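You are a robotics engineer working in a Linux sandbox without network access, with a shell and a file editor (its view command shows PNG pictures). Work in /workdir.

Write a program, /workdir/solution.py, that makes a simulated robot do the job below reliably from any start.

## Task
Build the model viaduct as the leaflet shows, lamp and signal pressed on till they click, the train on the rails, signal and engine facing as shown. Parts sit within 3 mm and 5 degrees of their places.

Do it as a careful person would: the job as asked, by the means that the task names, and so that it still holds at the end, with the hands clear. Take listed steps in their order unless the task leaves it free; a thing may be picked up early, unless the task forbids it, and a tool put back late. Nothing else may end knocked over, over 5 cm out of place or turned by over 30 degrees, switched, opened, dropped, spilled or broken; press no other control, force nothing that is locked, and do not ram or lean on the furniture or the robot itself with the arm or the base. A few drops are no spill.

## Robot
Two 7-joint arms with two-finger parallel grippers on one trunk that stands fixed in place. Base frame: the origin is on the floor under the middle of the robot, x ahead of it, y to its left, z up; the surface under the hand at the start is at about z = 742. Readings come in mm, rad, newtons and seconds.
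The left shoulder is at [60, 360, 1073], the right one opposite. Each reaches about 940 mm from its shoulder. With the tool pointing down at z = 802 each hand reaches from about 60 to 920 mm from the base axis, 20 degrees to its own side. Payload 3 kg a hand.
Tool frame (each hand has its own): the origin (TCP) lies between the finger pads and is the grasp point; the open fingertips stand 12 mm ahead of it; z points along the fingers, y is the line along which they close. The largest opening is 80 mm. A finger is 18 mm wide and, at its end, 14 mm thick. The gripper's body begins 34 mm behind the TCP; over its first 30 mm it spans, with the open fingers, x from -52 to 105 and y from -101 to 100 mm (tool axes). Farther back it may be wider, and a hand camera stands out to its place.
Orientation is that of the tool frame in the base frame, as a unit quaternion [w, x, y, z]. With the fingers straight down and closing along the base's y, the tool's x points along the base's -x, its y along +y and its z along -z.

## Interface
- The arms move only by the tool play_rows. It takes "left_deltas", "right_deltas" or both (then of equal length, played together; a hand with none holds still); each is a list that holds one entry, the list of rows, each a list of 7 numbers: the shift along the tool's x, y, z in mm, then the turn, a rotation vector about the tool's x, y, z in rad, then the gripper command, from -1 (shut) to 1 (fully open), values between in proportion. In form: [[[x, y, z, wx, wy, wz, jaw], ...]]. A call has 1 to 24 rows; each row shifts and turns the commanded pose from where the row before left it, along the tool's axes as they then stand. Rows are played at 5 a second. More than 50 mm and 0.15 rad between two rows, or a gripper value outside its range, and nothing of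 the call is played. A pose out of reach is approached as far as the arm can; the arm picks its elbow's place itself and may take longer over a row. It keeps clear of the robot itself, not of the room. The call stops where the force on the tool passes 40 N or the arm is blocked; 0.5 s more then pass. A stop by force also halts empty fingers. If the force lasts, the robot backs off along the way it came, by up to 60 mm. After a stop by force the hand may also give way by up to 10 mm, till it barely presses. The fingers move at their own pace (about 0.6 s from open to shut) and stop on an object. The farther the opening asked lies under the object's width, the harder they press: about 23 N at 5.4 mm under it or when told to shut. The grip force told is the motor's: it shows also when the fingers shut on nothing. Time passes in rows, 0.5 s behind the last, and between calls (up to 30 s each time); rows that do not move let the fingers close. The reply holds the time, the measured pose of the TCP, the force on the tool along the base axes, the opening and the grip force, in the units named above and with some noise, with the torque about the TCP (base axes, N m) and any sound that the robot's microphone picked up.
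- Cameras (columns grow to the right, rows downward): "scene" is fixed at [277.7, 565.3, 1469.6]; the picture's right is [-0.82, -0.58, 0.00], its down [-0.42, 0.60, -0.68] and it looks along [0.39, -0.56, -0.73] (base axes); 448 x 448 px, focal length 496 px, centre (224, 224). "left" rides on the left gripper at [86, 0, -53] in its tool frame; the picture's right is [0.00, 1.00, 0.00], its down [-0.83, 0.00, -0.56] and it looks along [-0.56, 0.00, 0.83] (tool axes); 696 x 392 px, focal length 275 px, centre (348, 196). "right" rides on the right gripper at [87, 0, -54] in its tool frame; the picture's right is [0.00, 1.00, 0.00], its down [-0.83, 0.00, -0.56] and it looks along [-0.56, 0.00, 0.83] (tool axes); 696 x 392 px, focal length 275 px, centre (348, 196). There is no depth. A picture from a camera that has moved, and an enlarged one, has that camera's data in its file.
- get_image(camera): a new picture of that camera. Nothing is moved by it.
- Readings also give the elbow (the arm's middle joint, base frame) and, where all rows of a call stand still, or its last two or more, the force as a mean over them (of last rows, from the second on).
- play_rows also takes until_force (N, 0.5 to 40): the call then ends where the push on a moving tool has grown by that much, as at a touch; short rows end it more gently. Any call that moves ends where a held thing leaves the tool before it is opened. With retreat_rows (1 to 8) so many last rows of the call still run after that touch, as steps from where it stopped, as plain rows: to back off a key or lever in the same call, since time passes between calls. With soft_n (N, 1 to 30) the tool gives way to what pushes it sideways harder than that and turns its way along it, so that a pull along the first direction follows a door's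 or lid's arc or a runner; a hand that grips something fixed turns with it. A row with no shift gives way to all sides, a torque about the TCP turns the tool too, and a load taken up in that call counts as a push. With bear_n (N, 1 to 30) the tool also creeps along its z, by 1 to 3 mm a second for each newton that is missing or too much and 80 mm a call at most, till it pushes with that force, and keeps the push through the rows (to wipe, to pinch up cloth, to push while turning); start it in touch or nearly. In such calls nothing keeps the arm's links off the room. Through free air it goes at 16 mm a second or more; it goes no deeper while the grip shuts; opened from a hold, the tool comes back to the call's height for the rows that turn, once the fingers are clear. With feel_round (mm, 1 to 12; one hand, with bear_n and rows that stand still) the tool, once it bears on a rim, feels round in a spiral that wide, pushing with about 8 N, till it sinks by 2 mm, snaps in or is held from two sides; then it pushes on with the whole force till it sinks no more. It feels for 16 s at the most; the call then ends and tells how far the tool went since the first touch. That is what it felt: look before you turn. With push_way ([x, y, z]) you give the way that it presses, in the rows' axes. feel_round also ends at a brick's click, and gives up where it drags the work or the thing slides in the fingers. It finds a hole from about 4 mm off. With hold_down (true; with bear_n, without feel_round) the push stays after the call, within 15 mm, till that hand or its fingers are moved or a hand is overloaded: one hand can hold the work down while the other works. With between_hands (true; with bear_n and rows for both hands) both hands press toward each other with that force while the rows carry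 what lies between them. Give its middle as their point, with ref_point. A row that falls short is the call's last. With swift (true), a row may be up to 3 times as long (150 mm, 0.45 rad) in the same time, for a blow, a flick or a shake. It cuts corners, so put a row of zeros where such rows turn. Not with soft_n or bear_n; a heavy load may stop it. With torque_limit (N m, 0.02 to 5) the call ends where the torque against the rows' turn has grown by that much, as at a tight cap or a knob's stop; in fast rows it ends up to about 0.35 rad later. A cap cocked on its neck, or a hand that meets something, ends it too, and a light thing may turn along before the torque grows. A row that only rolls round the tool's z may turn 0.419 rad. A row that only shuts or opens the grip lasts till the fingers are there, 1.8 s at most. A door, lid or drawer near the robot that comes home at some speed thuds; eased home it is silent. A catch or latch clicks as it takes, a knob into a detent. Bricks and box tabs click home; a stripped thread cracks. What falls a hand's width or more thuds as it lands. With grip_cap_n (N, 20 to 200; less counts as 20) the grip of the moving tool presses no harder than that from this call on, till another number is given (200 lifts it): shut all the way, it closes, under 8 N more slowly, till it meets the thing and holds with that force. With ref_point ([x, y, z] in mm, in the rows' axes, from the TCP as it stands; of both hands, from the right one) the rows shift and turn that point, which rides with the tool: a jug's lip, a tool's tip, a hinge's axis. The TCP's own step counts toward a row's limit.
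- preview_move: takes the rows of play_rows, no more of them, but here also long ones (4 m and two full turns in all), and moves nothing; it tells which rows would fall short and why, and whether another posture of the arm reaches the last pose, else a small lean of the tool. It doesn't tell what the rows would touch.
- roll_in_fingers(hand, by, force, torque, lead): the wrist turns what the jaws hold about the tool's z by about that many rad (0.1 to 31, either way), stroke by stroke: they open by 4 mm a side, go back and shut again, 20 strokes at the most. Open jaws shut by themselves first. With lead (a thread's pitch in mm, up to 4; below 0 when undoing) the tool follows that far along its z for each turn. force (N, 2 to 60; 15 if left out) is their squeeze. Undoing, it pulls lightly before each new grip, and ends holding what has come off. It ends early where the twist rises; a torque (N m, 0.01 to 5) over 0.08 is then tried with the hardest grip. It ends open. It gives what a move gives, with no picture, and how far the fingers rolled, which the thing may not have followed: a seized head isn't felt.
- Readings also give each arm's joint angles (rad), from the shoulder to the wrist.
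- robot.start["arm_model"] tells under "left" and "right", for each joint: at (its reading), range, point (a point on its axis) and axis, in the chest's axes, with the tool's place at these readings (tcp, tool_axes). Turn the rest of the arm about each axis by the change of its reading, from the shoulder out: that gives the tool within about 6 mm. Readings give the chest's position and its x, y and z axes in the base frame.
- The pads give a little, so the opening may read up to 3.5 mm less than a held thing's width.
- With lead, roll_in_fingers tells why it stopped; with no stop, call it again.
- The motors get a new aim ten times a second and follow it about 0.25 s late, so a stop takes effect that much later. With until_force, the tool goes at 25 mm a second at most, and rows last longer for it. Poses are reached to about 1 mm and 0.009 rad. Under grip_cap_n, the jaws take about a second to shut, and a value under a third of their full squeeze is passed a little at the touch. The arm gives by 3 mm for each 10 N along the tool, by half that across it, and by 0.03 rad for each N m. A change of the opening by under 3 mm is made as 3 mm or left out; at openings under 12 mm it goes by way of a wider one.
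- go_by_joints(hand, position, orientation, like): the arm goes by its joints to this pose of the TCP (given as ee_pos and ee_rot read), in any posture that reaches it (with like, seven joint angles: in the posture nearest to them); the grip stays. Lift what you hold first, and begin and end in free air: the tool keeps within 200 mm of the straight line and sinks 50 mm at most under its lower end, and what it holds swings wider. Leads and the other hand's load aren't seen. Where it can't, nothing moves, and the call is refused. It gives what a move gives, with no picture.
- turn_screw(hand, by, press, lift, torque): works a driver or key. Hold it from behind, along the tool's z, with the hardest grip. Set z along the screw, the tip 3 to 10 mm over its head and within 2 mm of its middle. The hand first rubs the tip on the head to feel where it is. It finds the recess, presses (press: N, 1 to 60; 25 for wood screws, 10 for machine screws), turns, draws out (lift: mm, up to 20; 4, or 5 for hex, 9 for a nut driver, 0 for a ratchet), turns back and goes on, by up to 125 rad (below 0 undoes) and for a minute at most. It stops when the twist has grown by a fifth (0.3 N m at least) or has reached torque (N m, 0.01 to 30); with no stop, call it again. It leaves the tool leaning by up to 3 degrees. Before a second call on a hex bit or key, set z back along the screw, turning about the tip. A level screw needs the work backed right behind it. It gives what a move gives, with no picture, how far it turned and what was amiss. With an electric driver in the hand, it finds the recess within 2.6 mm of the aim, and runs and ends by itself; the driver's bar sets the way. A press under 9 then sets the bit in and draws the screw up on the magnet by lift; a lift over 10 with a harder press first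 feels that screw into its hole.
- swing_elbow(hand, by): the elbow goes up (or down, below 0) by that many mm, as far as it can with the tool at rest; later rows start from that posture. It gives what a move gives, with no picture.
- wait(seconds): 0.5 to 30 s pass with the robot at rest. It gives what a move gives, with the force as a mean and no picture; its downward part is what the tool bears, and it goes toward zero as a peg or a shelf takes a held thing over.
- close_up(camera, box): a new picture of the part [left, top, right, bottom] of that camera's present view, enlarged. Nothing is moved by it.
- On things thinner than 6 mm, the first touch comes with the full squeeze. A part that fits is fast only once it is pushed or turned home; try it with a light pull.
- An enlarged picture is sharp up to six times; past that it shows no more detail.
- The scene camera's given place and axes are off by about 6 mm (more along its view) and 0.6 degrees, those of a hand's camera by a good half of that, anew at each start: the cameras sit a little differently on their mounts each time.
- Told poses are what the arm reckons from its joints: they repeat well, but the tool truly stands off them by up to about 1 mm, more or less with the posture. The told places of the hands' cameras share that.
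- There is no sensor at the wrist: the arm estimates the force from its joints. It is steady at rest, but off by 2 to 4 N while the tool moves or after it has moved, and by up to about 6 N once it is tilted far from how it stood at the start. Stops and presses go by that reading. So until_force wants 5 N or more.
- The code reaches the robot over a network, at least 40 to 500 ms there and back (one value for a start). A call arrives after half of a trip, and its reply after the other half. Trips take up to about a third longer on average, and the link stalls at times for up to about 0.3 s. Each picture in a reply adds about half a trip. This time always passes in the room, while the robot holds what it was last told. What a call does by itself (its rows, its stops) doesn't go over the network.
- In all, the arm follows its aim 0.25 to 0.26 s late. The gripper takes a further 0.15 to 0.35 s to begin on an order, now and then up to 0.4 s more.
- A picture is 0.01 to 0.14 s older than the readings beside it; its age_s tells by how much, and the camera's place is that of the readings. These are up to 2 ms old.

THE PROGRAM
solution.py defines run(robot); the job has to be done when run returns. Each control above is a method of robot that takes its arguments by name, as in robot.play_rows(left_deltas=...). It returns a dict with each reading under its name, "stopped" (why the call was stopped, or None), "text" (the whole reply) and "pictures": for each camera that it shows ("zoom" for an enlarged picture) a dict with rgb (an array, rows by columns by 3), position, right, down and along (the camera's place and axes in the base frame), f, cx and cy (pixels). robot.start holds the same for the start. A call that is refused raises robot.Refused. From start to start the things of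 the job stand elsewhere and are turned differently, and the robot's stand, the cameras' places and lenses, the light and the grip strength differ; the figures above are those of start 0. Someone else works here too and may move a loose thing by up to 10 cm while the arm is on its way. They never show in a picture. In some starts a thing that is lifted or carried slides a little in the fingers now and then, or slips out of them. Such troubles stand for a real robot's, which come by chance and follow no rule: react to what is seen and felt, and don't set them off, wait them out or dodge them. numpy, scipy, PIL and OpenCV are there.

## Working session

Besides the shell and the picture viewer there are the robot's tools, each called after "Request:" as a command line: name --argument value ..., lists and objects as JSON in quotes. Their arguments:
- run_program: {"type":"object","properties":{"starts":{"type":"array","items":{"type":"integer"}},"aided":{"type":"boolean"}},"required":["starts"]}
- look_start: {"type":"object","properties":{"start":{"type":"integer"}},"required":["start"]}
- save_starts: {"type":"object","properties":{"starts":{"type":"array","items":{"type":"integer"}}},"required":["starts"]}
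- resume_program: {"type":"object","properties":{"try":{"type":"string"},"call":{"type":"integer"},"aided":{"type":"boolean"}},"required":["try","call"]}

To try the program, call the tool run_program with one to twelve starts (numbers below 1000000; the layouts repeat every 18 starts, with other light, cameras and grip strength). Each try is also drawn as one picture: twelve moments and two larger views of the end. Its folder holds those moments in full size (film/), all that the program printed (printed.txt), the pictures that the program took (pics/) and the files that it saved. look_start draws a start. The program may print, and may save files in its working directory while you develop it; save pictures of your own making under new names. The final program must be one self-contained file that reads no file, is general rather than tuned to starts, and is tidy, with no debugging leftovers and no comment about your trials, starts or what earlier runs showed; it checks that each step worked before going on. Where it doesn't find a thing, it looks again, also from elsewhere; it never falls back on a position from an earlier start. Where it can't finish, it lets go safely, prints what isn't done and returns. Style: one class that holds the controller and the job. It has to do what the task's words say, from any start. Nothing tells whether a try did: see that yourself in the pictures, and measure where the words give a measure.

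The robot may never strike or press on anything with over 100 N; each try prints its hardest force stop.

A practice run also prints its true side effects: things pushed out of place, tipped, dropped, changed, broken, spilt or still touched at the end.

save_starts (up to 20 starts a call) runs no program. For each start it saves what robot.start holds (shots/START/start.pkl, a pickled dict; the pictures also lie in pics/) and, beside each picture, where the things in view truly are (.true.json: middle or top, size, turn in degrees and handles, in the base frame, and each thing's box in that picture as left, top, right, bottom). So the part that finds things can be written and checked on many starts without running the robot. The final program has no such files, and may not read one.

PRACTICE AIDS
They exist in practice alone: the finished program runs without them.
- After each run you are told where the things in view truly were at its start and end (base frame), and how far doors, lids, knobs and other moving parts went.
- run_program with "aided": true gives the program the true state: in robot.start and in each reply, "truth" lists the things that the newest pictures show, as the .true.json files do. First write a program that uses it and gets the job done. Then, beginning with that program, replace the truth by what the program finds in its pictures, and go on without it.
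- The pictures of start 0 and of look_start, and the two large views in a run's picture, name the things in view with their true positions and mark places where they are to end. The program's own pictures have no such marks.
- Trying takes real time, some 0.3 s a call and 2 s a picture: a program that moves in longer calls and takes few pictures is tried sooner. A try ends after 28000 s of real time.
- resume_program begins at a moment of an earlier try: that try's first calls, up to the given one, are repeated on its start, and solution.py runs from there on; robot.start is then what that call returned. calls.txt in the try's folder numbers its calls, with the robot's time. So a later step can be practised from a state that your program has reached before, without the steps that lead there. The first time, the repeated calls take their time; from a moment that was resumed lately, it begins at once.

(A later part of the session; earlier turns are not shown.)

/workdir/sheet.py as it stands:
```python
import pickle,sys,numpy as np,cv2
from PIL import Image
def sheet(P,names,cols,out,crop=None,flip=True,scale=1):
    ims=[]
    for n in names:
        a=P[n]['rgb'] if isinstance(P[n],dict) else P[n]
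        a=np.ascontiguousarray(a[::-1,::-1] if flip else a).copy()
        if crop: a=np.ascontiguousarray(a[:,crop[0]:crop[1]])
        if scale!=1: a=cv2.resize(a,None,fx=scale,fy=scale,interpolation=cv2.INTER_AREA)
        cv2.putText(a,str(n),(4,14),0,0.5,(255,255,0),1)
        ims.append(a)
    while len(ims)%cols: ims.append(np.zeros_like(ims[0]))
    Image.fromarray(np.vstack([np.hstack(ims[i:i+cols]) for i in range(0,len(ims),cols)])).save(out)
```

```bash
cd /workdir && sed -n 1,380p src/60_job.py
```

```text
# ---------------------------------------------------------------- the controller and the job

HANDS = ('left', 'right')
SIDE = {'left': 1, 'right': -1}
BENCH = (340, -620, 1040, 620)
SURE = 0.4
REGRASP_COST = 9.0
PLAY = np.repeat([1.5, 0.01], 3)
FELL_SHORT = 'the arm fell short'


def other_hand(hand):
    return HANDS[1 - HANDS.index(hand)]


class ViaductBuilder:
    """Finds the kit's parts and builds them in. A step that goes amiss raises RuntimeError and is tried anew."""

    def __init__(self, robot):
        self.robot = robot
        self.reading = start = robot.start
        self.kit = make_kit()
        chest = pose(start['chest position'], np.array(start['chest axes']).T)
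        self.arms = {hand: make_arm(start['arm_model'][hand], chest) for hand in HANDS}
        self.aim = {hand: self.tool(hand) for hand in HANDS}
        self.opening = dict.fromkeys(HANDS, 80.0)
        self.mount = {hand: inverse(self.tool(hand)) @ told_camera(start['pictures'][hand]) for hand in HANDS}
        self.mount_error = {hand: pose() for hand in HANDS}
        self.parked = dict.fromkeys(HANDS, False)
        self.load = {}
        self.phantoms = []
        self.clicked = False
        self.mat = None
        self.fixtures = np.zeros((0, 3))
        self.base = SimpleNamespace(kind=self.kit['base'], frame=None, slot=None)
        self.parts = [SimpleNamespace(kind=self.kit[name], frame=None, slot=None, last_seen=None, early_moves=0, pressed=False) for name, _, _ in STEPS]
        self.slots = [SimpleNamespace(number=number, kind=self.kit[name], place=pose(at, turn(Z, heading)), part=None)
                      for number, (name, at, heading) in enumerate(STEPS)]

    # ------------------------------------------------------------ what stands where

    def things(self, but=()):
        """The base and the parts that stand somewhere known, as (shape, pose) pairs."""
        return [(thing.kind, thing.frame) for thing in (self.base, *self.parts)
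                if thing.frame is not None and not any(thing is other for other in but)]

    def cloud(self, but=()):
        return np.vstack([self.fixtures, *(apply(frame, kind.skin) for kind, frame in self.things(but))])

    def built(self):
        return [slot for slot in self.slots if slot.part]

    def loose(self, kind=None):
        return [part for part in self.parts if not part.slot and part.frame is not None and (kind is None or part.kind is kind)]

    def lost(self):
        return [part for part in self.parts if part.frame is None and all(part is not load.part for load in self.load.values())]

    def lose(self, part):
        """Notes that a part is not where it was thought to be."""
        self.unseat(part)
        part.last_seen, part.frame = apply(part.frame, part.kind.centre), None

    def enter(self, part, slot):
        slot.part, part.slot, part.frame = part, slot, self.base.frame @ slot.place

    def unseat(self, part):
        if part.slot:
            part.slot.part = part.slot = None

    def move_model(self, frame):
        self.base.frame = frame
        for slot in self.built():
            slot.part.frame = frame @ slot.place

    # ------------------------------------------------------------ moving

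    def tool(self, hand):
        w, x, y, z = self.reading[hand + '_ee_rot']
        return pose(self.reading[hand + '_ee_pos'], Rotation.from_quat([x, y, z, w]).as_matrix())

    def gap(self, hand):
        return self.reading[hand + '_finger_gap']

    def play(self, hand, poses, **options):
        """Moves the tool through the poses, a row each; gives the reason if it was stopped on the way."""
        self.parked[hand] = False
        for first in range(0, len(poses), 24):
            way = [self.aim[hand], *poses[first:first + 24]]
            rows = [[*twist_between(pose(), inverse(a) @ b).tolist(), self.opening[hand] / 40 - 1] for a, b in zip(way, way[1:])]
            self.reading = self.robot.play_rows(**{hand + '_deltas': [rows]}, **options)
            stopped, tool = self.reading['stopped'], self.tool(hand)
            self.clicked |= 'snap' in self.reading['text']
            self.aim[hand] = aim = nearest_on_way(way, tool) if stopped else way[-1]
            note_play(self, hand, rows, options) #D
            miss = twist_between(aim, tool)
            if not options and np.linalg.norm(self.reading[hand + '_force']) < 6:
                self.aim[hand] = twisted(aim, miss - miss.clip(-PLAY, PLAY) * np.repeat([0.6, 1], 3), aim[:3, 3])
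            if not stopped and (np.abs(miss) > 5 * PLAY).any():
                stopped = FELL_SHORT
            self.check_load(hand)
            if stopped:
                return stopped
        return None

    def check_load(self, hand):
        load = self.load.get(hand)
        if load and self.gap(hand) < max(1.0, load.width - 12):
            del self.load[hand]
            load.part.frame = self.tool(hand) @ load.offset
            self.lose(load.part)
            raise RuntimeError(f'the {load.part.kind.name} slipped out of the fingers')

    def move(self, hand, *targets):
        """Goes slowly and straight through a few poses near to things; any touch is a mishap."""
        stops = [self.aim[hand], *targets]
        stopped = self.play(hand, [tool for a, b in zip(stops, stops[1:]) for tool in line(a, b, 8)], until_force=10)
        if stopped:
            raise RuntimeError('the hand met something')

    def rise(self, hand, height):
        self.play(hand, line(self.aim[hand], shifted(self.aim[hand], height * Z), 10))

    def feel_toward(self, hand, target, force, step):
        """Goes straight toward a pose till the push grows by the force; tells how many mm it ended above it."""
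        self.play(hand, line(self.aim[hand], target, step), until_force=force)
        return self.tool(hand)[2, 3] - target[2, 3]

    def set_jaws(self, hand, opening):
        self.opening[hand] = opening
        self.play(hand, [self.aim[hand]])

    def way_to(self, hand, target, room=0.3):
        carried = [(HAND_BODY, pose()), (fingers(round(max(self.gap(hand), self.opening[hand]))), pose())]
        if hand in self.load:
            carried.append((self.load[hand].part.kind, self.load[hand].offset))
        arm, cloud = self.arms[hand], self.cloud()
        floor = 0 if hand in self.load else 110
        way = find_way(arm, self.aim[hand], target, carried, cloud, room, floor)
        if way is None and solve_arm(arm, [target])[1][0] > 0:
            midway = pose((520, 200 * SIDE[hand], 960), turn(Y, 180))
            legs = [find_way(arm, a, b, carried, cloud, room, floor) for a, b in ((self.aim[hand], midway), (midway, target))]
            way = None if None in legs else legs[0] + legs[1]
        return way

    def go(self, hand, target):
        """Goes to a pose over whatever is in the way, with the other hand out of the way."""
        self.park(other_hand(hand))
        self.travel(hand, target)

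    def travel(self, hand, target):
        if self.wound_up(hand) > 0.9:
            self.straighten(hand)
        for last_try in (False, True):
            way = self.way_to(hand, target)
            if way is None and (last_try or self.wound_up(hand) < 0.2):
                raise RuntimeError('there is no clear way for the hand')
            stopped = self.play(hand, way) if way else FELL_SHORT
            if not stopped:
                return
            if last_try or stopped != FELL_SHORT:
                raise RuntimeError(stopped)
            self.straighten(hand)

    def wound_up(self, hand):
        """How far (rad) the shoulder is turned from the elbow-up posture that all planning reckons with."""
        angles, room, _ = solve_arm(self.arms[hand], [self.aim[hand]])
        return abs(angles[0, 0] - self.reading[hand + '_joint angles'][0]) if room[0] > 0.02 else np.pi

    def straighten(self, hand, target=None):
        """Takes the arm, high over the bench, by its joints into the elbow-up posture."""
        if target is None:
            target = pose((540, 250 * SIDE[hand], 1040), turn(Y, 180))
        self.rise(hand, max(0, 1030 - self.aim[hand][2, 3]))
        x, y, z, w = Rotation.from_matrix(target[:3, :3]).as_quat().tolist()
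        self.reading = self.robot.go_by_joints(hand=hand, position=target[:3, 3].tolist(), orientation=[w, x, y, z],
                                               like=solve_arm(self.arms[hand], [target])[0][0].tolist())
        note('straighten', hand, self.reading['stopped']) #D
        self.aim[hand] = self.tool(hand)
        self.check_load(hand)

    def park(self, hand):
        if not self.parked[hand]:
            target = pose((380, 480 * SIDE[hand], 1060), turn(Y, 180))
            self.travel(hand, target)
            if self.wound_up(hand) > 0.45:
                self.straighten(hand, target)
            self.parked[hand] = True

    # ------------------------------------------------------------ looking

    def look(self, hand, points=None, zoom=1.0):
        """A picture from a hand's camera: its middle enlarged by the zoom, or enlarged to just show the points."""
        full = self.robot.start['pictures'][hand]
        size = np.array(full['rgb'].shape[1::-1], float)
        middle = size / 2
        if points is not None:
            camera = self.tool(hand) @ self.mount[hand] @ self.mount_error[hand]
            pixels = project(SimpleNamespace(camera=camera, f=full['f'], centre=middle), points)[0].clip(0, size)
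            zoom = np.clip(min(size / (np.ptp(pixels, axis=0) + 50)), 1, 3.5)
            middle = ((pixels.min(0) + pixels.max(0)) / 2).clip(size / 2 / zoom, size - size / 2 / zoom)
        if zoom > 1.1:
            frame = np.r_[middle - size / 2 / zoom, middle + size / 2 / zoom].clip(0, np.r_[size, size])
            picture = self.robot.close_up(camera=hand, box=frame.tolist())['pictures']['zoom']
        else:
            picture = self.robot.get_image(camera=hand)['pictures'][hand]
        camera = told_camera(picture)
        held = self.load.get(hand)
        gap = held.width if held else self.gap(hand)
        view = make_view(picture, camera @ self.mount_error[hand], camera @ inverse(self.mount[hand]), gap)
        note_view(self, hand, view, picture, gap) #D
        return view

    def views_from(self, hand, spots, zoom):
        """Pictures from those of the spots (point, heading, slant, distance) that the hand can get to, or nearly."""
        self.park(other_hand(hand))
        views = []
        for point, heading, slant, distance in spots:
            targets = (looking_at(point, heading + swing, slant, distance, self.mount[hand]) for swing in (0, 30, -30, 60, -60))
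            target = next((target for target in targets if self.way_to(hand, target, 15)), None)
            if target is not None:
                self.travel(hand, target)
                views.append(self.look(hand, zoom=zoom))
        return views

    def find_bench(self):
        """Finds the mat and, roughly, the base."""
        for hand, x, y in (('left', 680, 0), ('right', 720, 0), ('left', 620, 120), ('right', 620, -120)):
            views = self.views_from(hand, [((x, y, TABLE_Z), 0, 18, 440)], 1)
            layer = cache(partial(plan_layer, views, BENCH))
            found = search(views, layer, BENCH, self.base.kind, self.base.kind.rests[:1], [], count=2)
            sureness, _, frame = max(found, key=lambda item: item[0], default=(0, None, None))
            note('bench', sureness, frame) #D
            if sureness > 0.2:
                self.base.frame = frame
                self.mat = find_mat(layer, BENCH)
                self.fixtures = find_leaflets(layer, BENCH, self.mat)
                return
        raise RuntimeError('the base is nowhere to be seen')

    def sweep(self, hand, swing=0):
        """Pictures from above of the hand's half of the mat, in a near and a far row."""
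        near, right, far, left = self.mat
        ys = (right + left) / 2 + SIDE[hand] * np.array([0.04, 0.25, 0.46]) * (left - right)
        spots = [((near + 55, y, TABLE_Z), swing, 14, 400) for y in ys]
        spots += [((far - 70, y, TABLE_Z), swing + 180, 5, 420) for y in ys[::-1]]
        return self.views_from(hand, spots, 1.7)

    def calibrate_camera(self, hand):
        """Learns from looks at the base how the hand's camera sits on its mount; gives the slanted and the upright ones."""
        for swing in (0, 20, -20):
            spots = [(self.base.frame[:3, 3], SIDE[hand] * heading + swing, slant, distance)
                     for heading, slant, distance in ((0, 34, 330), (-70, 34, 300), (-20, 15, 280), (50, 45, 290))]
            slanted, above = self.views_from(hand, spots, 1.6), self.sweep(hand, swing)
            error, frame, misfit = calibrate(slanted + above, self.base.kind, self.base.frame, (14, 7, 3))
            note('calibrate', hand, len(slanted), len(above), error[:3, 3], misfit, frame) #D
            if misfit < 1.6:
                self.mount_error[hand] = error
                for view in slanted + above:
                    view.camera = view.camera @ error
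                self.base.frame = right_way_round(slanted, self.base.kind, frame)
                return slanted, above
            self.find_bench()
        raise RuntimeError('the base cannot be measured')

    def survey(self):
        self.find_bench()
        slanted, above = (left + right for left, right in zip(*map(self.calibrate_camera, HANDS)))
        layer = cache(partial(plan_layer, above, BENCH))
        self.mat = find_mat(layer, BENCH)
        leaflets = find_leaflets(layer, BENCH, self.mat)
        self.fixtures = leaflets
        self.find_lost(above + slanted, layer, BENCH, usual=True)
        self.find_lost(above + slanted, layer, BENCH)
        self.fixtures = np.vstack([leaflets, find_strangers(above, self.things(), self.mat)])
        note_world(self) #D

    def find_lost(self, views, layer, area, usual=False, level=TABLE_Z):
        """Searches the pictures for the parts whose place is unknown, lying in their usual way or in any."""
        for large in (True, False):
            lost = [part for part in self.lost() if (part.kind.name in ('deck', 'arch', 'track')) == large]
            found = []
            for name in {part.kind.name for part in lost}:
                kind = self.kit[name]
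                rests = [rest for rest in kind.rests if not usual or (rest[2, 2] > 0.9) != (name in POSTS)]
                found += search(views, layer, area, kind, rests, self.things(), level, 2 + sum(part.kind is kind for part in lost))
            found = [(sureness - 0.07 * self.times_fooled(kind, frame), kind, frame) for sureness, kind, frame in found]
            for sureness, kind, frame in sorted(found, key=lambda item: -item[0]):
                part = next((part for part in lost if part.kind is kind and part.frame is None), None)
                if part and sureness > SURE and not overlaps(kind, frame, self.things()):
                    part.frame = settle_lengthwise(best_views(views, frame[:3, 3], 4), kind, frame, self.things())[0]
                    note('found', kind.name, sureness, part.frame) #D

    def times_fooled(self, kind, frame):
        """How often a part of this kind was expected at this place and wasn't there."""
        return sum(other is kind and np.linalg.norm(apply(frame, kind.centre) - spot) < 12 for other, spot in self.phantoms)

    def review(self, views):
        """Checks the model and all parts against the pictures, as far as they show them."""
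        near = best_views(views, self.base.frame[:3, 3], 4)
        if colour_match(near, self.base.kind, self.base.frame, self.things([self.base]))[1] > 0.25:
            self.measure_model(near, self.slots[0])
        for part in self.parts:
            if part.frame is None or part.slot and self.bears_others(part.slot):
                continue
            near, others = best_views(views, apply(part.frame, part.kind.centre)), self.things([part])
            if colour_match(near, part.kind, part.frame, others)[1] > 0.55:
                frame, sureness = settle(near, part.kind, part.frame, others)
                note('review', part.kind.name, bool(part.slot), sureness, frame, farthest_apart(part.kind, frame, part.frame)) #D
                if sureness < SURE - 0.08:
                    self.lose(part)
                elif not part.slot or not sits_at(part.kind, frame, part.frame):
                    self.unseat(part)
                    part.frame = frame

    def bears_others(self, slot):
        """Whether other built parts keep the slot's part from being lifted out."""
        above = [apply(other.place, other.kind.skin) for other in self.built() if other.place[2, 3] > slot.place[2, 3]]
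        return any(gap_between(slot.kind, shifted(slot.place, 3 * Z), cloud, 0) < -1 for cloud in above)

    def look_around(self, spot, swing):
        """Reviews the surroundings of a spot and searches them for lost parts."""
        point = np.r_[spot[:2], TABLE_Z]
        spots = [(point, heading + swing, slant, 360) for heading, slant in ((0, 22), (90, 12), (180, 10))]
        views = self.views_from('left' if point[1] > 0 else 'right', spots, 1.5)
        area = (*(point[:2] - 190), *(point[:2] + 190))
        self.search_in(views, area)

    def search_in(self, views, area):
        self.review(views)
        layer = cache(partial(plan_layer, views, area))
        self.find_lost(views, layer, area, usual=True)
        self.find_lost(views, layer, area)
        for height in [self.base.kind.high[2]] + [slot.place[2, 3] + slot.kind.high[2] for slot in self.built() if slot.number in (5, 9)]:
            self.find_lost(views, layer, area, level=TABLE_Z + height)

    def look_for_lost(self, swing):
        """Looks for each lost part where it was last seen, and if need be all over the bench."""
        for part in self.lost():
            if part.frame is None and part.last_seen is not None:
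                self.look_around(part.last_seen, swing)
        if self.lost():
            self.search_in(self.sweep('left', swing) + self.sweep('right', swing), BENCH)
        if self.lost():
            raise RuntimeError(f'the {self.lost()[0].kind.name} is nowhere to be seen')

    def measure_loose(self, hand, part):
        """Takes a close look at a part that lies about; tells by how many mm it was elsewhere than thought."""
        kind, others = part.kind, self.things([part])
        view = self.look(hand, apply(part.frame, kind.corners))
        frame, sureness = settle_lengthwise([view], kind, part.frame, others, loose=3)
        note_fit('loose', view, kind, frame, sureness, part.frame) #D
        if sureness < SURE - 0.03:
            self.lose(part)
            self.phantoms.append((kind, part.last_seen))
            raise RuntimeError(f'the {kind.name} is not where it was')
        moved = farthest_apart(kind, frame, part.frame)
        part.frame = frame
        return moved

    def measure_load(self, hand, view):
        """Updates how the held part sits in the fingers, unless the picture hardly shows it."""
        load = self.load[hand]
        kind, thought = load.part.kind, view.tool @ load.offset
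        if colour_match([view], kind, thought, self.things())[1] < 0.1:
            return
        frame, sureness = fit_in_hand(view, kind, thought, self.things(), 2.5)
        guesses = [thought]
        if sureness < 1.1 * SURE:
            guesses += [view.tool @ pose(slide * Z, turn(Y, swing)) @ load.offset for slide in (0, 9) for swing in range(-75, 76, 15)]
        fits = [(frame, sureness), *(fit_in_hand(view, kind, guess, self.things(), 7) for guess in guesses)]
        frame, sureness = max(((frame, sureness - min(0.15, 0.015 * farthest_apart(kind, frame, thought))) for frame, sureness in fits),
                              key=lambda item: item[1])
        note_fit('load', view, kind, frame, sureness, thought) #D
        if sureness < 0.65 * SURE:
            raise RuntimeError(f'the {kind.name} has shifted in the fingers')
        load.offset = inverse(view.tool) @ frame

    def measure_model(self, views, slot, but=()):
        """Updates the model's pose; gives the slot's pose as told by the parts next to it."""
```

```bash
cd /workdir && sed -n 381,740p src/60_job.py
```

```text
        members = [(self.base.kind, pose())] + [(other.kind, other.place) for other in self.built() if other is not slot]
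        others = self.things([self.base, *(other.part for other in self.built()), *but])
        whole = assembly(members)
        frame = slide_to_edges(views, whole, self.base.frame, others, level_moves(whole, 4), 4)
        frame, support, _ = snap_to_edges(views, whole, frame, others, stiffness_of((3, 3, 1.5), (0.3, 0.3, 2)), spreads=(1.2, 0.6))
        if support < 0.45:
            note_fit('model', views[-1], whole, frame, support, self.base.frame) #D
            raise RuntimeError('the model is not where it was')
        self.move_model(frame)
        near = [place[2, 3] + form.high[2] > slot.place[2, 3] - 25 for form, place in members]
        others += [(form, frame @ place) for (form, place), close in zip(members, near) if not close]
        supports = assembly([member for member, close in zip(members, near) if close])
        site, support, _ = snap_to_edges(views, supports, frame, others, stiffness_of((0.7, 0.7, 0.5), (0.3, 0.3, 0.5)), spreads=(0.6, 0.3, 0.2))
        note_fit('site', views[-1], supports, site, support, frame) #D
        return site @ slot.place

    # ------------------------------------------------------------ planning

    def cloud_at_turn(self, slot, part):
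        """What will stand about the part when the slot's turn has come."""
        earlier = [other for other in self.slots[:slot.number] if not other.part]
        used = [other for other in self.parts if not other.slot and other.kind is not slot.kind
                and any(other.kind is step.kind for step in earlier)]
        return np.vstack([self.cloud([part, *used]), *(apply(self.base.frame @ step.place, step.kind.skin) for step in earlier)])

    def free_spots(self, kind, cloud):
        """Level spots, on the mat or before it, with much room about them, the best first."""
        near, right, far, left = self.mat
        spots = [np.array([x, y, TABLE_Z - 2 * (x < near)]) for x in np.arange(near - 115, far - 40, 25) for y in range(-330, 331, 30)
                 if (abs(x - near) > kind.radius or kind.radius > 70) and right + 40 < y < left - 70 - kind.radius and 375 < x < 720]
        cloud = cloud[::5]

        def worth(spot):
            room = (np.linalg.norm(cloud[:, :2] - spot[:2], axis=1) - 0.9 * (cloud[:, 2] - TABLE_Z).clip(0, 80)).min()
            return min(room, 50 + kind.radius) - 0.12 * np.linalg.norm(spot[:2] - (520, 0))

        chosen = []
        for spot in sorted(spots, key=worth, reverse=True):
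            if all(np.linalg.norm(spot - other) > 90 for other in chosen):
                chosen.append(spot)
        return chosen[:3]

    def plan(self, part, slot, spot=None, early=False):
        """The best next move of a part toward a slot, by way of the spot if need be; an early move ends at the spot."""
        kind, arms = part.kind, list(self.arms.values())
        now, later = self.cloud([part]), self.cloud_at_turn(slot, part)
        grasps, take = self.ways_to_take(part, now)
        own = np.array([grasp.cost for grasp in grasps])
        if not np.isfinite(take.min()):
            return None
        twins = kind.symmetry if kind.name != 'lamp' else [pose()]
        ends = [self.base.frame @ slot.place @ twin for twin in twins]
        unfit = [0 if grasp.from_top or kind.name not in POSTS else np.inf for grasp in grasps]
        leave = np.array([1.5 * grasp_costs(arms, kind, end, grasps, later, True) + unfit for end in ends])
        if spot is not None:
            cloud = np.vstack([now, later]) if early else now
            stages = stages_at(spot, kind, part.frame, cloud)
            between = np.array([grasp_costs(arms, kind, stage, grasps, cloud) for stage in stages]).reshape(-1, *take.shape)
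            direct = leave
            for _ in range(3):
                onward = (between + own + np.minimum(leave.min(0), 4 * REGRASP_COST)).min((1, 2), keepdims=True)
                leave = np.concatenate([direct, between + onward + REGRASP_COST])
            ends += stages
        leave[:early * len(twins)] = np.inf
        total = leave + take
        end, hand, grasp = np.unravel_index(total.argmin(), total.shape)
        if not np.isfinite(total.min()):
            return None
        return SimpleNamespace(cost=total.min(), part=part, slot=slot, early=early, hand=HANDS[hand], grasp=grasps[grasp],
                               end=ends[end], twin=twins[end] if end < len(twins) else None)

    def best_plan(self, parts, slot, early=False):
        """The cheapest next move of any of the parts toward the slot; None if none of them can be taken."""
        plans = [] if early else list(filter(None, (self.plan(part, slot) for part in parts)))
        for part in parts:
            if not plans or min(plan.cost for plan in plans) > REGRASP_COST + 5:
                for spot in self.free_spots(part.kind, np.vstack([self.cloud([part]), self.cloud_at_turn(slot, part)])):
                    plans += filter(None, [self.plan(part, slot, spot, early)])
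                    if plans and plans[-1].cost < REGRASP_COST * (3.5 if slot.kind.name in POSTS else 2.2):
                        break
        return min(plans, key=lambda plan: plan.cost, default=None)

    def ways_to_take(self, part, cloud, makeshift=True):
        """Grasps of a part and their costs for each hand; with the best makeshift ones where no usual one is easy."""
        def costs_of(grasps):
            return grasp_costs(list(self.arms.values()), part.kind, part.frame, grasps, cloud) + [grasp.cost for grasp in grasps]

        grasps = grasps_of(part.kind, part.frame)
        costs = costs_of(grasps)
        if makeshift and costs.min() > 7:
            pinches = pinches_of(part.kind, part.frame)
            more = costs_of(pinches)
            best = [i for i in np.argsort(more.min(0))[:16] if np.isfinite(more[:, i].min())]
            return grasps + [pinches[i] for i in best], np.hstack([costs, more[:, best]])
        return grasps, costs

    def cheapest_take(self, part, cloud):
        return self.ways_to_take(part, cloud, makeshift=False)[1].min()

    def last_slot_for(self, part):
        return [slot for slot in self.slots if slot.kind is part.kind and not slot.part][-1]

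    def next_move(self, slot):
        """First any part that the growing model would shut in, else the slot's own part, else one that lies in its way."""
        for part in self.loose():
            own = self.last_slot_for(part)
            if own.kind is not slot.kind and part.early_moves < 3 and np.linalg.norm(part.frame[:2, 3] - self.base.frame[:2, 3]) < 330:
                later = self.cheapest_take(part, self.cloud_at_turn(own, part))
                if later > 6 and self.cheapest_take(part, self.cloud([part])) < later - 2:
                    plan = self.best_plan([part], own, early=True)
                    if plan:
                        return plan
        parts, goal = self.loose(slot.kind), self.base.frame @ slot.place
        for part in self.loose():
            if gap_between(slot.kind, goal, apply(part.frame, part.kind.skin), 3) < 3:
                plan = self.best_plan([part], slot if part.kind is slot.kind else self.last_slot_for(part), part.kind is not slot.kind)
                if plan:
                    return plan
                raise RuntimeError(f'the {part.kind.name} is in the way')
        plan = self.best_plan(parts, slot)
        neighbours = sorted((np.linalg.norm(other.frame[:2, 3] - part.frame[:2, 3]) - other.kind.radius, i)
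                            for part in parts for i, other in enumerate(self.loose()) if other is not part)
        for distance, i in neighbours:
            if plan is None and distance < 130 and self.loose()[i].early_moves < 3:
                plan = self.best_plan([self.loose()[i]], self.last_slot_for(self.loose()[i]), early=True)
        if plan is None:
            raise RuntimeError(f'there is no way to take the {slot.kind.name} to its place')
        return plan

    # ------------------------------------------------------------ handling

    def take(self, plan):
        """Goes over the part, looks again, and grips it; gives the plan as it then stands."""
        part = plan.part
        for _ in range(4):
            note_plan(plan) #D
            hand, grasp = plan.hand, plan.grasp
            if abs(self.opening[hand] - grasp.opening) > 1:
                self.set_jaws(hand, grasp.opening)
            self.go(hand, shifted(part.frame @ grasp.frame, 50 * way_off(part.frame @ grasp.frame)))
            if self.measure_loose(hand, part) < 5:
                break
            plan = self.best_plan([part], plan.slot, plan.early)
            if plan is None:
                raise RuntimeError(f'the {part.kind.name} cannot be taken where it now lies')
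        else:
            raise RuntimeError(f'the {part.kind.name} does not keep still')
        target = part.frame @ grasp.frame
        self.move(hand, shifted(target, 35 * way_off(target)))
        if self.feel_toward(hand, target, 7, 5) > 2:
            raise RuntimeError(f'the fingers met something on their way to the {part.kind.name}')
        self.set_jaws(hand, 0)
        if abs(self.gap(hand) + 1 - grasp.width) > 3.5:
            raise RuntimeError(f'the fingers missed the {part.kind.name}')
        part.frame = None
        off_centre = twist_between(pose(), inverse(self.tool(hand)) @ target) * (1, 0, 1, 0, 1, 0)
        self.load[hand] = SimpleNamespace(part=part, width=grasp.width, opening=grasp.opening,
                                          offset=twisted(inverse(grasp.frame), off_centre, np.zeros(3)))
        return plan

    def look_at_load(self, hand, around=()):
        """Measures the held part; gives the picture, in which that part now counts as blocking the view."""
        load = self.load[hand]
        view = self.look(hand, np.vstack([apply(self.tool(hand) @ load.offset, load.part.kind.corners), *around]))
        self.measure_load(hand, view)
        view.blockers.append((load.part.kind, view.tool @ load.offset))
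        return view

    def release(self, hand):
        load = self.load.pop(hand)
        load.part.frame = self.tool(hand) @ load.offset
        self.set_jaws(hand, load.opening)
        self.play(hand, line(self.aim[hand], shifted(self.aim[hand], 45 * way_off(self.aim[hand])), 10))

    def set_down(self, hand, frame):
        """Leaves the held part on the table."""
        load = self.load[hand]
        self.go(hand, shifted(frame @ inverse(load.offset), 25 * Z))
        self.look_at_load(hand)
        target = frame @ inverse(load.offset)
        self.move(hand, shifted(target, 8 * Z))
        self.feel_toward(hand, shifted(target, -2.5 * Z), 5, 1.5)
        self.release(hand)

    def line_up(self, hand, slot, twin, views, height):
        """Brings the held part to a height just over its slot; gives the tool's pose that seats it."""
        load = self.load[hand]
        goal = self.base.frame @ slot.place @ twin
        for _ in range(4):
            target = shifted(goal @ inverse(load.offset), height * Z)
            if angle_between(target, self.aim[hand]) > 6:
                self.rise(hand, 20)
                self.go(hand, shifted(target, 12 * Z))
            self.move(hand, shifted(target, max(0, self.aim[hand][2, 3] - target[2, 3] - 8) * Z), target)
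            view = self.look_at_load(hand, [apply(goal, slot.kind.corners) + spread for spread in 25 * np.r_[[X, Y, -X, -Y, -Z]]])
            held = view.tool @ load.offset
            goal = self.measure_model([*views, view], slot) @ twin
            if slot.kind.name == 'lamp':
                goal = upright_like(goal, held)
            miss = farthest_apart(slot.kind, shifted(goal, height * Z), held)
            note('miss', miss) #D
            if miss < 2.5:
                return goal @ inverse(held) @ self.aim[hand]
        raise RuntimeError(f'the {slot.kind.name} will not line up')

    def seat(self, hand, slot, twin, views, height):
        """Lowers the held part into its slot from a height at which it is clear of the model; tells whether it went in."""
        target = self.line_up(hand, slot, twin, views, height)
        self.move(hand, shifted(target, (height - 1.5) * Z))
        if slot.kind.name in POSTS:
            return self.press_on(hand, target)
        return self.feel_toward(hand, shifted(target, -2.5 * Z), 7, 1.5) < 2.5 + 2

    def build_in(self, hand, slot, twin):
        """Carries the held part to its slot, seats it and lets go."""
        load, cloud = self.load[hand], self.cloud()
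        goal = self.base.frame @ slot.place @ twin
        height = next((rise for rise in range(11, 60, 2) if gap_between(slot.kind, shifted(goal, rise * Z), cloud, 4) >= 4), 60)
        over = shifted(goal @ inverse(load.offset), (height + 18) * Z)
        beside = [shifted(over, side * 55 * over[:3, 1]) for side in (1, -1)]
        beside.sort(key=lambda tool: np.linalg.norm(tool[:2, 3] - (60, 360 * SIDE[hand])))
        self.go(hand, next((tool for tool in beside if self.way_to(hand, tool, 10)), over))
        views = [self.look_at_load(hand, [apply(goal, 1.5 * slot.kind.corners) - 40 * Z])]
        self.go(hand, shifted(self.measure_model(views, slot) @ twin @ inverse(load.offset), (height + 12) * Z))
        for _ in range(3):
            if self.seat(hand, slot, twin, views, height):
                load.part.pressed = slot.kind.name in POSTS
                self.release(hand)
                return self.check_built_in(hand, slot, load.part)
            self.rise(hand, height)
        raise RuntimeError(f'the {slot.kind.name} does not go in')

    def press_on(self, hand, target):
        """Presses a post that has found its stud harder and harder; tells whether it clicked home."""
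        self.clicked = False
        if self.feel_toward(hand, shifted(target, -3 * Z), 6, 1.2) > 3 + 5.5:
            return False
        for depth in (7, 12, 16, 18):
            if not self.clicked and np.linalg.norm(self.reading[hand + '_force']) < 33:
                note('press', depth, self.tool(hand)[2, 3] - target[2, 3]) #D
                self.feel_toward(hand, shifted(target, -depth * Z), 25, 1.2)
        self.play(hand, line(self.aim[hand], shifted(target, (self.tool(hand)[2, 3] - target[2, 3] - 0.5) * Z), 4))
        note('pressed', self.clicked, self.tool(hand)[2, 3] - target[2, 3]) #D
        return self.clicked

    def check_built_in(self, hand, slot, part):
        kind = slot.kind
        view = self.look(hand, apply(part.frame, 1.6 * kind.corners - 0.6 * kind.centre))
        view.blockers.append((kind, part.frame))
        goal = self.measure_model([view], slot, [part])
        view.blockers.pop()
        frame, sureness = settle([view], kind, part.frame, self.things([part]), 2.5, loose=3)
        note_fit('built', view, kind, frame, sureness, min((goal @ twin for twin in kind.symmetry), key=partial(angle_between, frame))) #D
        part.frame = frame
        if sureness < SURE - 0.08:
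            self.lose(part)
        if part.frame is None or not sits_at(kind, frame, goal):
            raise RuntimeError(f'the {kind.name} does not sit right')
        self.enter(part, slot)

    # ------------------------------------------------------------ the job

    def advance(self, slot):
        """Moves a part into the slot, or a stage nearer to it."""
        goal = self.base.frame @ slot.place
        for part in self.loose(slot.kind):
            if sits_at(part.kind, part.frame, goal) and part.pressed == (part.kind.name in POSTS):
                return self.enter(part, slot)
            if part.pressed and np.linalg.norm(part.frame[:3, 3] - goal[:3, 3]) < 6:
                raise RuntimeError(f'the {part.kind.name} has clicked on askew')
        plan = self.take(self.next_move(slot))
        plan.part.early_moves += plan.early
        self.rise(plan.hand, 25)
        if plan.twin is None:
            self.set_down(plan.hand, plan.end)
        else:
            self.build_in(plan.hand, slot, plan.twin)

    def inspect(self):
        """Looks the finished model over from both ends."""
        for end in (-70, 70):
            point = apply(self.base.frame, (end, 0, 100))
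            hand = 'left' if point[1] > self.base.frame[1, 3] else 'right'
            self.review(self.views_from(hand, [(point, heading, 25, 230) for heading in (-35, 35)], 1.3))

    def put_away(self, hand):
        """Gets rid of the held part on a free spot, however it sits in the fingers."""
        load = self.load[hand]
        kind, cloud = load.part.kind, self.cloud()
        grasp = SimpleNamespace(frame=inverse(load.offset), opening=load.opening)
        stages = [stage for spot in self.free_spots(kind, cloud) for stage in stages_at(spot, kind, self.tool(hand) @ load.offset, cloud)]
        costs = [grasp_costs([self.arms[hand]], kind, stage, [grasp], cloud)[0, 0] for stage in stages]
        target = stages[np.argmin(costs)] @ grasp.frame
        self.go(hand, shifted(target, 45 * Z))
        spare = min(height_over_table(form, target) for form in (HAND_BODY, fingers(load.opening)))
        self.feel_toward(hand, shifted(target, -min(spare, 20) * Z), 6, 3)
        self.release(hand)
        self.lose(load.part)

    def withdraw(self):
        """Frees the hands from whatever they touch or hold."""
        for hand in HANDS:
            if hand not in self.load and self.opening[hand] == 0:
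                self.set_jaws(hand, min(80, self.gap(hand) + 9))
            if self.aim[hand][2, 3] < TABLE_Z + 200:
                self.rise(hand, 45)
            if hand in self.load:
                self.put_away(hand)

    def recover(self, spot, swing):
        """Clears up after a mishap at a spot, and looks how things stand now."""
        self.withdraw()
        if all(part.last_seen is None for part in self.lost()):
            self.look_around(spot, swing)

    def build(self):
        """Works on the first empty slot till there is none; after a mishap it clears up and looks again first."""
        mishaps, spot = Counter(), None
        for _ in range(90):
            number = next((slot.number for slot in self.slots if not slot.part), len(self.slots))
            swing = 25 * mishaps[number] - 25
            try:
                note_state(self) if spot is None else 0 #D
                if spot is not None:
                    self.recover(spot, swing)
                    spot = None
                elif number == len(self.slots):
                    self.inspect()
                    if len(self.built()) == len(self.slots):
                        return
                elif any(part.kind is self.slots[number].kind or part.last_seen is not None for part in self.lost()):
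                    self.look_for_lost(swing)
                else:
                    self.advance(self.slots[number])
            except (RuntimeError, self.robot.Refused) as mishap:
                note('MISHAP', mishap) #D
                mishaps[number] += 1
                spot = min((self.tool(hand)[:3, 3] for hand in HANDS), key=lambda position: position[2])
                if mishaps[number] > 7:
                    raise
        raise RuntimeError('the work gets no further')

    def run(self):
        try:
            self.survey()
            self.build()
        except (RuntimeError, self.robot.Refused) as mishap:
            missing = ', '.join(slot.kind.name for slot in self.slots if not slot.part)
            print(f'Gave up: {mishap}. Not built in: {missing or "nothing, but the last check is not done"}.')
        for step in (self.withdraw, self.withdraw, *(partial(self.park, hand) for hand in HANDS)):
            try:
                step()
            except (RuntimeError, self.robot.Refused) as mishap:
                print(f'Could not clear the hands away: {mishap}.')


def run(robot):
    ViaductBuilder(robot).run()
```

```bash
cd /workdir && cat dev.py lg.sh sm.sh zoomfit.py t_plan.py; ls runs
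```

```text
import pickle,sys,json,time,glob,os
for f in sorted(glob.glob('/workdir/src/*.py')): exec(compile(open(f).read(),f,'exec'))
from PIL import Image
from sheet import sheet
np.set_printoptions(legacy='1.25',suppress=True,precision=2,linewidth=170)
def mkview(p,fix=np.eye(4)):
    R=np.array([p['right'],p['down'],p['along']]).T; U,_,V=np.linalg.svd(R)
    return SimpleNamespace(camera=pose(p['position'],U@V)@fix,f=p['f'],centre=np.array([p['cx'],p['cy']])-.5,rgb=p['rgb'],
        image=np.log(p['rgb'].astype(np.float32)+25),blockers=[])
def overlay(v,form,T,others=(),img=None,col=(0,255,255)):
    img=v.rgb.copy() if img is None else img
    t=trace_edges(v,form,T,list(others),1,0.3)
    if t is None: return img
    P=apply(T,form.edges.points[t.index]);H=form.edges.half[t.index]@T[:3,:3].T*0.6
    for a,b in zip(project(v,P-H)[0],project(v,P+H)[0]):
        cv2.line(img,tuple(np.rint(a*16).astype(int)),tuple(np.rint(b*16).astype(int)),col,1,cv2.LINE_AA,4)
    return img
NAMES={'scenic river base':'base','tall brick abutment':'abutment','brick pier':'pier','long brick parapet':'parapet','brick arch':'arch','viaduct deck':'deck','railway track':'track','model steam engine':'engine','model coal wagon':'wagon','model lineside hut':'hut','model lamp post':'lamp','model railway signal':'signal'}
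def things_of(tr): return tr['things'] if isinstance(tr,dict) else tr
MOUNT=pose((86,0,-53),np.array([[0,1,0],[-.8273,0,-.5617],[-.5617,0,.8273]]).T)
def realview(p,M=np.eye(4),gap=80):
    cam=told_camera(p); v=make_view(p,cam@M,cam@inverse(MOUNT),gap); v.rgb=p['rgb']; return v
def note(*a,**k): pass
note_state=note_play=note_view=note_fit=note_world=note_plan=note
def load_rec(run):
    R=pickle.load(open(glob.glob(f'/workdir/runs/{run}*/rec.pkl')[0],'rb')); return R
def rec_view(R,n):
    r=[r for r in R if r['what']=='view' and r['n']==n][0]; rgb=cv2.imdecode(r['jpg'],1)
    v=make_view(dict(rgb=rgb,f=r['f'],cx=r['cx'],cy=r['cy']),r['camera'],r['tool'],r['gap']); v.rgb=rgb; v.truth=r['truth']; return v
def yawof(T): return np.degrees(np.arctan2(T[1,0],T[0,0]))
def restored(run, call=99999):
    R=load_rec(run); r=[r for r in R if r['what']=='state' and r['call']<=call][-1]; st=pickle.loads(r['blob']); start=st.pop('start')
    for p in start['pictures'].values(): p['rgb']=np.zeros(p['rgb'],np.uint8)
    B=ViaductBuilder(SimpleNamespace(start=start)); B.base.frame=st.pop('base')
    for p,(frame,slot,seen,early,*more) in zip(B.parts,st.pop('parts')):
        p.frame,p.last_seen,p.early_moves=frame,seen,early; p.pressed=bool(more and more[0])
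        if slot is not None: p.slot=B.slots[slot]; p.slot.part=p
    vars(B).update(st); B.call=r['call']; return B
def fs(x): return f'<{x[0,3]:.1f},{x[1,3]:.1f},{x[2,3]:.1f} yaw{yawof(x):.1f} tilt{np.degrees(np.arccos(np.clip(x[2,2],-1,1))):.1f}>'
def why(B,part,n=5,maxlean=70):
    kind=part.kind; gs=grasps_of(kind,part.frame); out=[]
    clouds={'fix':B.fixtures,'own':apply(part.frame,kind.skin)}
    for i,(k,T) in enumerate(B.things([part])):
        if np.linalg.norm(T[:3,3]-part.frame[:3,3])<300: clouds[k.name+str(i)]=apply(T,k.skin)
    for g in gs:
        t=part.frame@g.frame; lean=np.degrees(np.arccos(-t[2,2]))
        if lean>maxlean or abs(t[2,1])>.2: continue
        room=[solve_arm(a,[t])[1][0] for a in B.arms.values()]
        res={n:hand_gaps(t,g.opening,c) for n,c in clouds.items()}
        out.append((min(min(r[0],r[1]-2.7) for r in res.values()),f"w{g.width} lean{lean:.0f} yaw{yawof(t):.0f} room{np.array(room)} low{height_over_table(fingers(g.opening),t):.1f} "+str({n:np.array(r) for n,r in res.items() if r[0]<.5 or r[1]<3})))
    print(kind.name,fs(part.frame),len(gs),B.mat)
    for o in sorted(out,key=lambda o:-o[0])[:n]: print('   ',o[1])
def topview(B,name='v/top.png',extra=()):
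    s=1.3; img=np.full((int(760*s),int(1000*s),3),235,np.uint8)
    px=lambda P:np.rint(np.c_[(500-P[:,1])*s,(1050-P[:,0])*s]).astype(np.int32)
    n,r,f,l=B.mat; cv2.fillConvexPoly(img,px(np.array([[n,r],[f,r],[f,l],[n,l]])),(170,170,170))
    for p in px(B.fixtures[::3]): cv2.circle(img,tuple(p),1,(0,0,255),-1)
    for k,T in [*B.things(),*extra]:
        for so in k.solids: cv2.polylines(img,[cv2.convexHull(px(apply(T,so.points)))],True,(0,0,0),1)
        cv2.putText(img,getattr(k,'name','')[:4],tuple(px(T[None,:3,3])[0]+8),0,.4,(200,0,0),1)
    Image.fromarray(img).save(name)
#!/bin/bash
# lg.sh run [from-call] [to-call]
awk -v a=${2:-0} -v b=${3:-99999} '{ if (match($0,/ c[0-9]+\]/)) c=substr($0,RSTART+2,RLENGTH-3)+0; if (c>=a && c<=b) print }' /workdir/runs/$1*/log.txt | grep -v '^    ' | sed -E "s/\{'until_force': ([0-9.]+)\}/UF\1/; s/stopped in row ([0-9]+) \((left|right) hand\)/STOP\1/; s/: the force on the tool changed.*as[a-z ]*//; s/^\[[0-9]+s /[/; s/ +/ /g" | cut -c1-${W:-200}
#!/bin/bash
# summary of a run: plans, mishaps, finds after the survey
W=${W:-140} /workdir/lg.sh $1 ${2:-48} ${3:-99999} | grep -E 'PLAN|MISHAP|found|heard|Error' | sed -E 's/ err \[.*heard/ heard/; s/\.[0-9]+//g; s/ cost / /; s/ from / /'
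from dev import *
# zoomfit.py run n[:p] ...  enlarged overlay of the fitted (or :p prior) pose
K=make_kit(); R=load_rec(sys.argv[1]); ims={}
for a in sys.argv[2:]:
    n=int(a.split(':')[0]); v=rec_view(R,n); r=[r for r in R if r.get('n')==n and r['what']!='view' and r['name']!='asm'][0]
    k=K[r['name']]; T=r['prior'] if ':p' in a else r['frame']
    px=project(v,apply(T,k.corners))[0].clip(0,(696,392)); lo,hi=px.min(0)-15,px.max(0)+15; s=440/(hi-lo).max(); c=(lo+hi)/2
    M=np.array([[s,0,220-s*c[0]],[0,s,220-s*c[1]]]); img=cv2.warpAffine(v.rgb,M,(440,440),flags=cv2.INTER_CUBIC)
    img=(255*(img/255)**.7).astype(np.uint8)
    t=trace_edges(v,k,T,[],1,.3); P=apply(T,k.edges.points[t.index]);H=k.edges.half[t.index]@T[:3,:3].T*.5
    if ':r' not in a:
      for p,q in zip(project(v,P-H)[0]@M[:,:2].T+M[:,2],project(v,P+H)[0]@M[:,:2].T+M[:,2]): cv2.line(img,tuple(np.rint(p*16).astype(int)),tuple(np.rint(q*16).astype(int)),(0,255,255),1,cv2.LINE_AA,4)
    ims[a]=img
sheet(ims,list(ims),min(3,len(ims)),'v/fit.png')
from dev import *
def note_plan(p):
    t = p.part.frame @ p.grasp.frame; e = p.end @ p.grasp.frame
    lean = lambda t: round(float(np.degrees(np.arccos(np.clip(-t[2, 2], -1, 1)))))
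    OUT.append(f"{p.part.kind.name[:4]}:{p.hand[0]}{p.cost:.0f}/w{p.grasp.width:.0f}/{lean(t)},{lean(e)}{'' if p.twin is not None else '*'+str(p.end[:2,3].round().astype(int))}")
import dev; dev.note_plan=note_plan
for s in map(int,sys.argv[1:]):
    t0=time.time(); OUT=[]
    B=ViaductBuilder(SimpleNamespace(start=pickle.load(open(f'shots/{s}/start.pkl','rb'))))
    mat,_,known=pickle.load(open(f'v/known{s}.pkl','rb')); B.mat=mat
    P=pickle.load(open(f'runs/007_start{s}/pics.pkl','rb')); cal=pickle.load(open('cal.pkl','rb'))[0]
    views=[realview(P[f's_{h}{i}'],cal[s,h]) for h in('left','right') for i in range(6)]
    B.base.frame=known[0][1]; tr=things_of(P['start']['truth'])
    for n in ('abutment','pier'):
        known=[k for k in known if k[0]!=n]+[(n,pose(np.array(t['centre'])-turn(Z,t['yaw'])@B.kit[n].centre,turn(Z,t['yaw']))) for t in tr if NAMES[t['name']]==n]
    for n,T in known[1:]: next(p for p in B.parts if p.kind.name==n and p.frame is None).frame=T
    st=find_strangers(views,B.things(),mat); B.fixtures=np.vstack([find_leaflets(cache(partial(plan_layer,views,BENCH)),BENCH,mat),st])
    for slot in B.slots:
        for _ in range(9):
            try: p=B.next_move(slot); note_plan(p); p.part.early_moves+=p.early
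            except RuntimeError as e: OUT.append('FAIL '+slot.kind.name); p=SimpleNamespace(part=B.loose(slot.kind)[0],end=B.base.frame@slot.place,twin=1)
            p.part.frame=p.end
            if p.twin is not None: p.part.slot=slot; slot.part=p.part; break
    print(s,round(time.time()-t0),' '.join(OUT),flush=True)
002_start1
003_start0
004_start0
005_start0
006_start0
007_start0
007_start1
007_start11
007_start15
007_start16
007_start2
007_start4
007_start9
008_start1
009_start0
010_start0
011_start0
012_start0
012_start2
012_start3
013_start0
013_start2
013_start3
013_start4
014_start2
015_start0
015_start2
015_start3
015_start4
015_start5
015_start6
```

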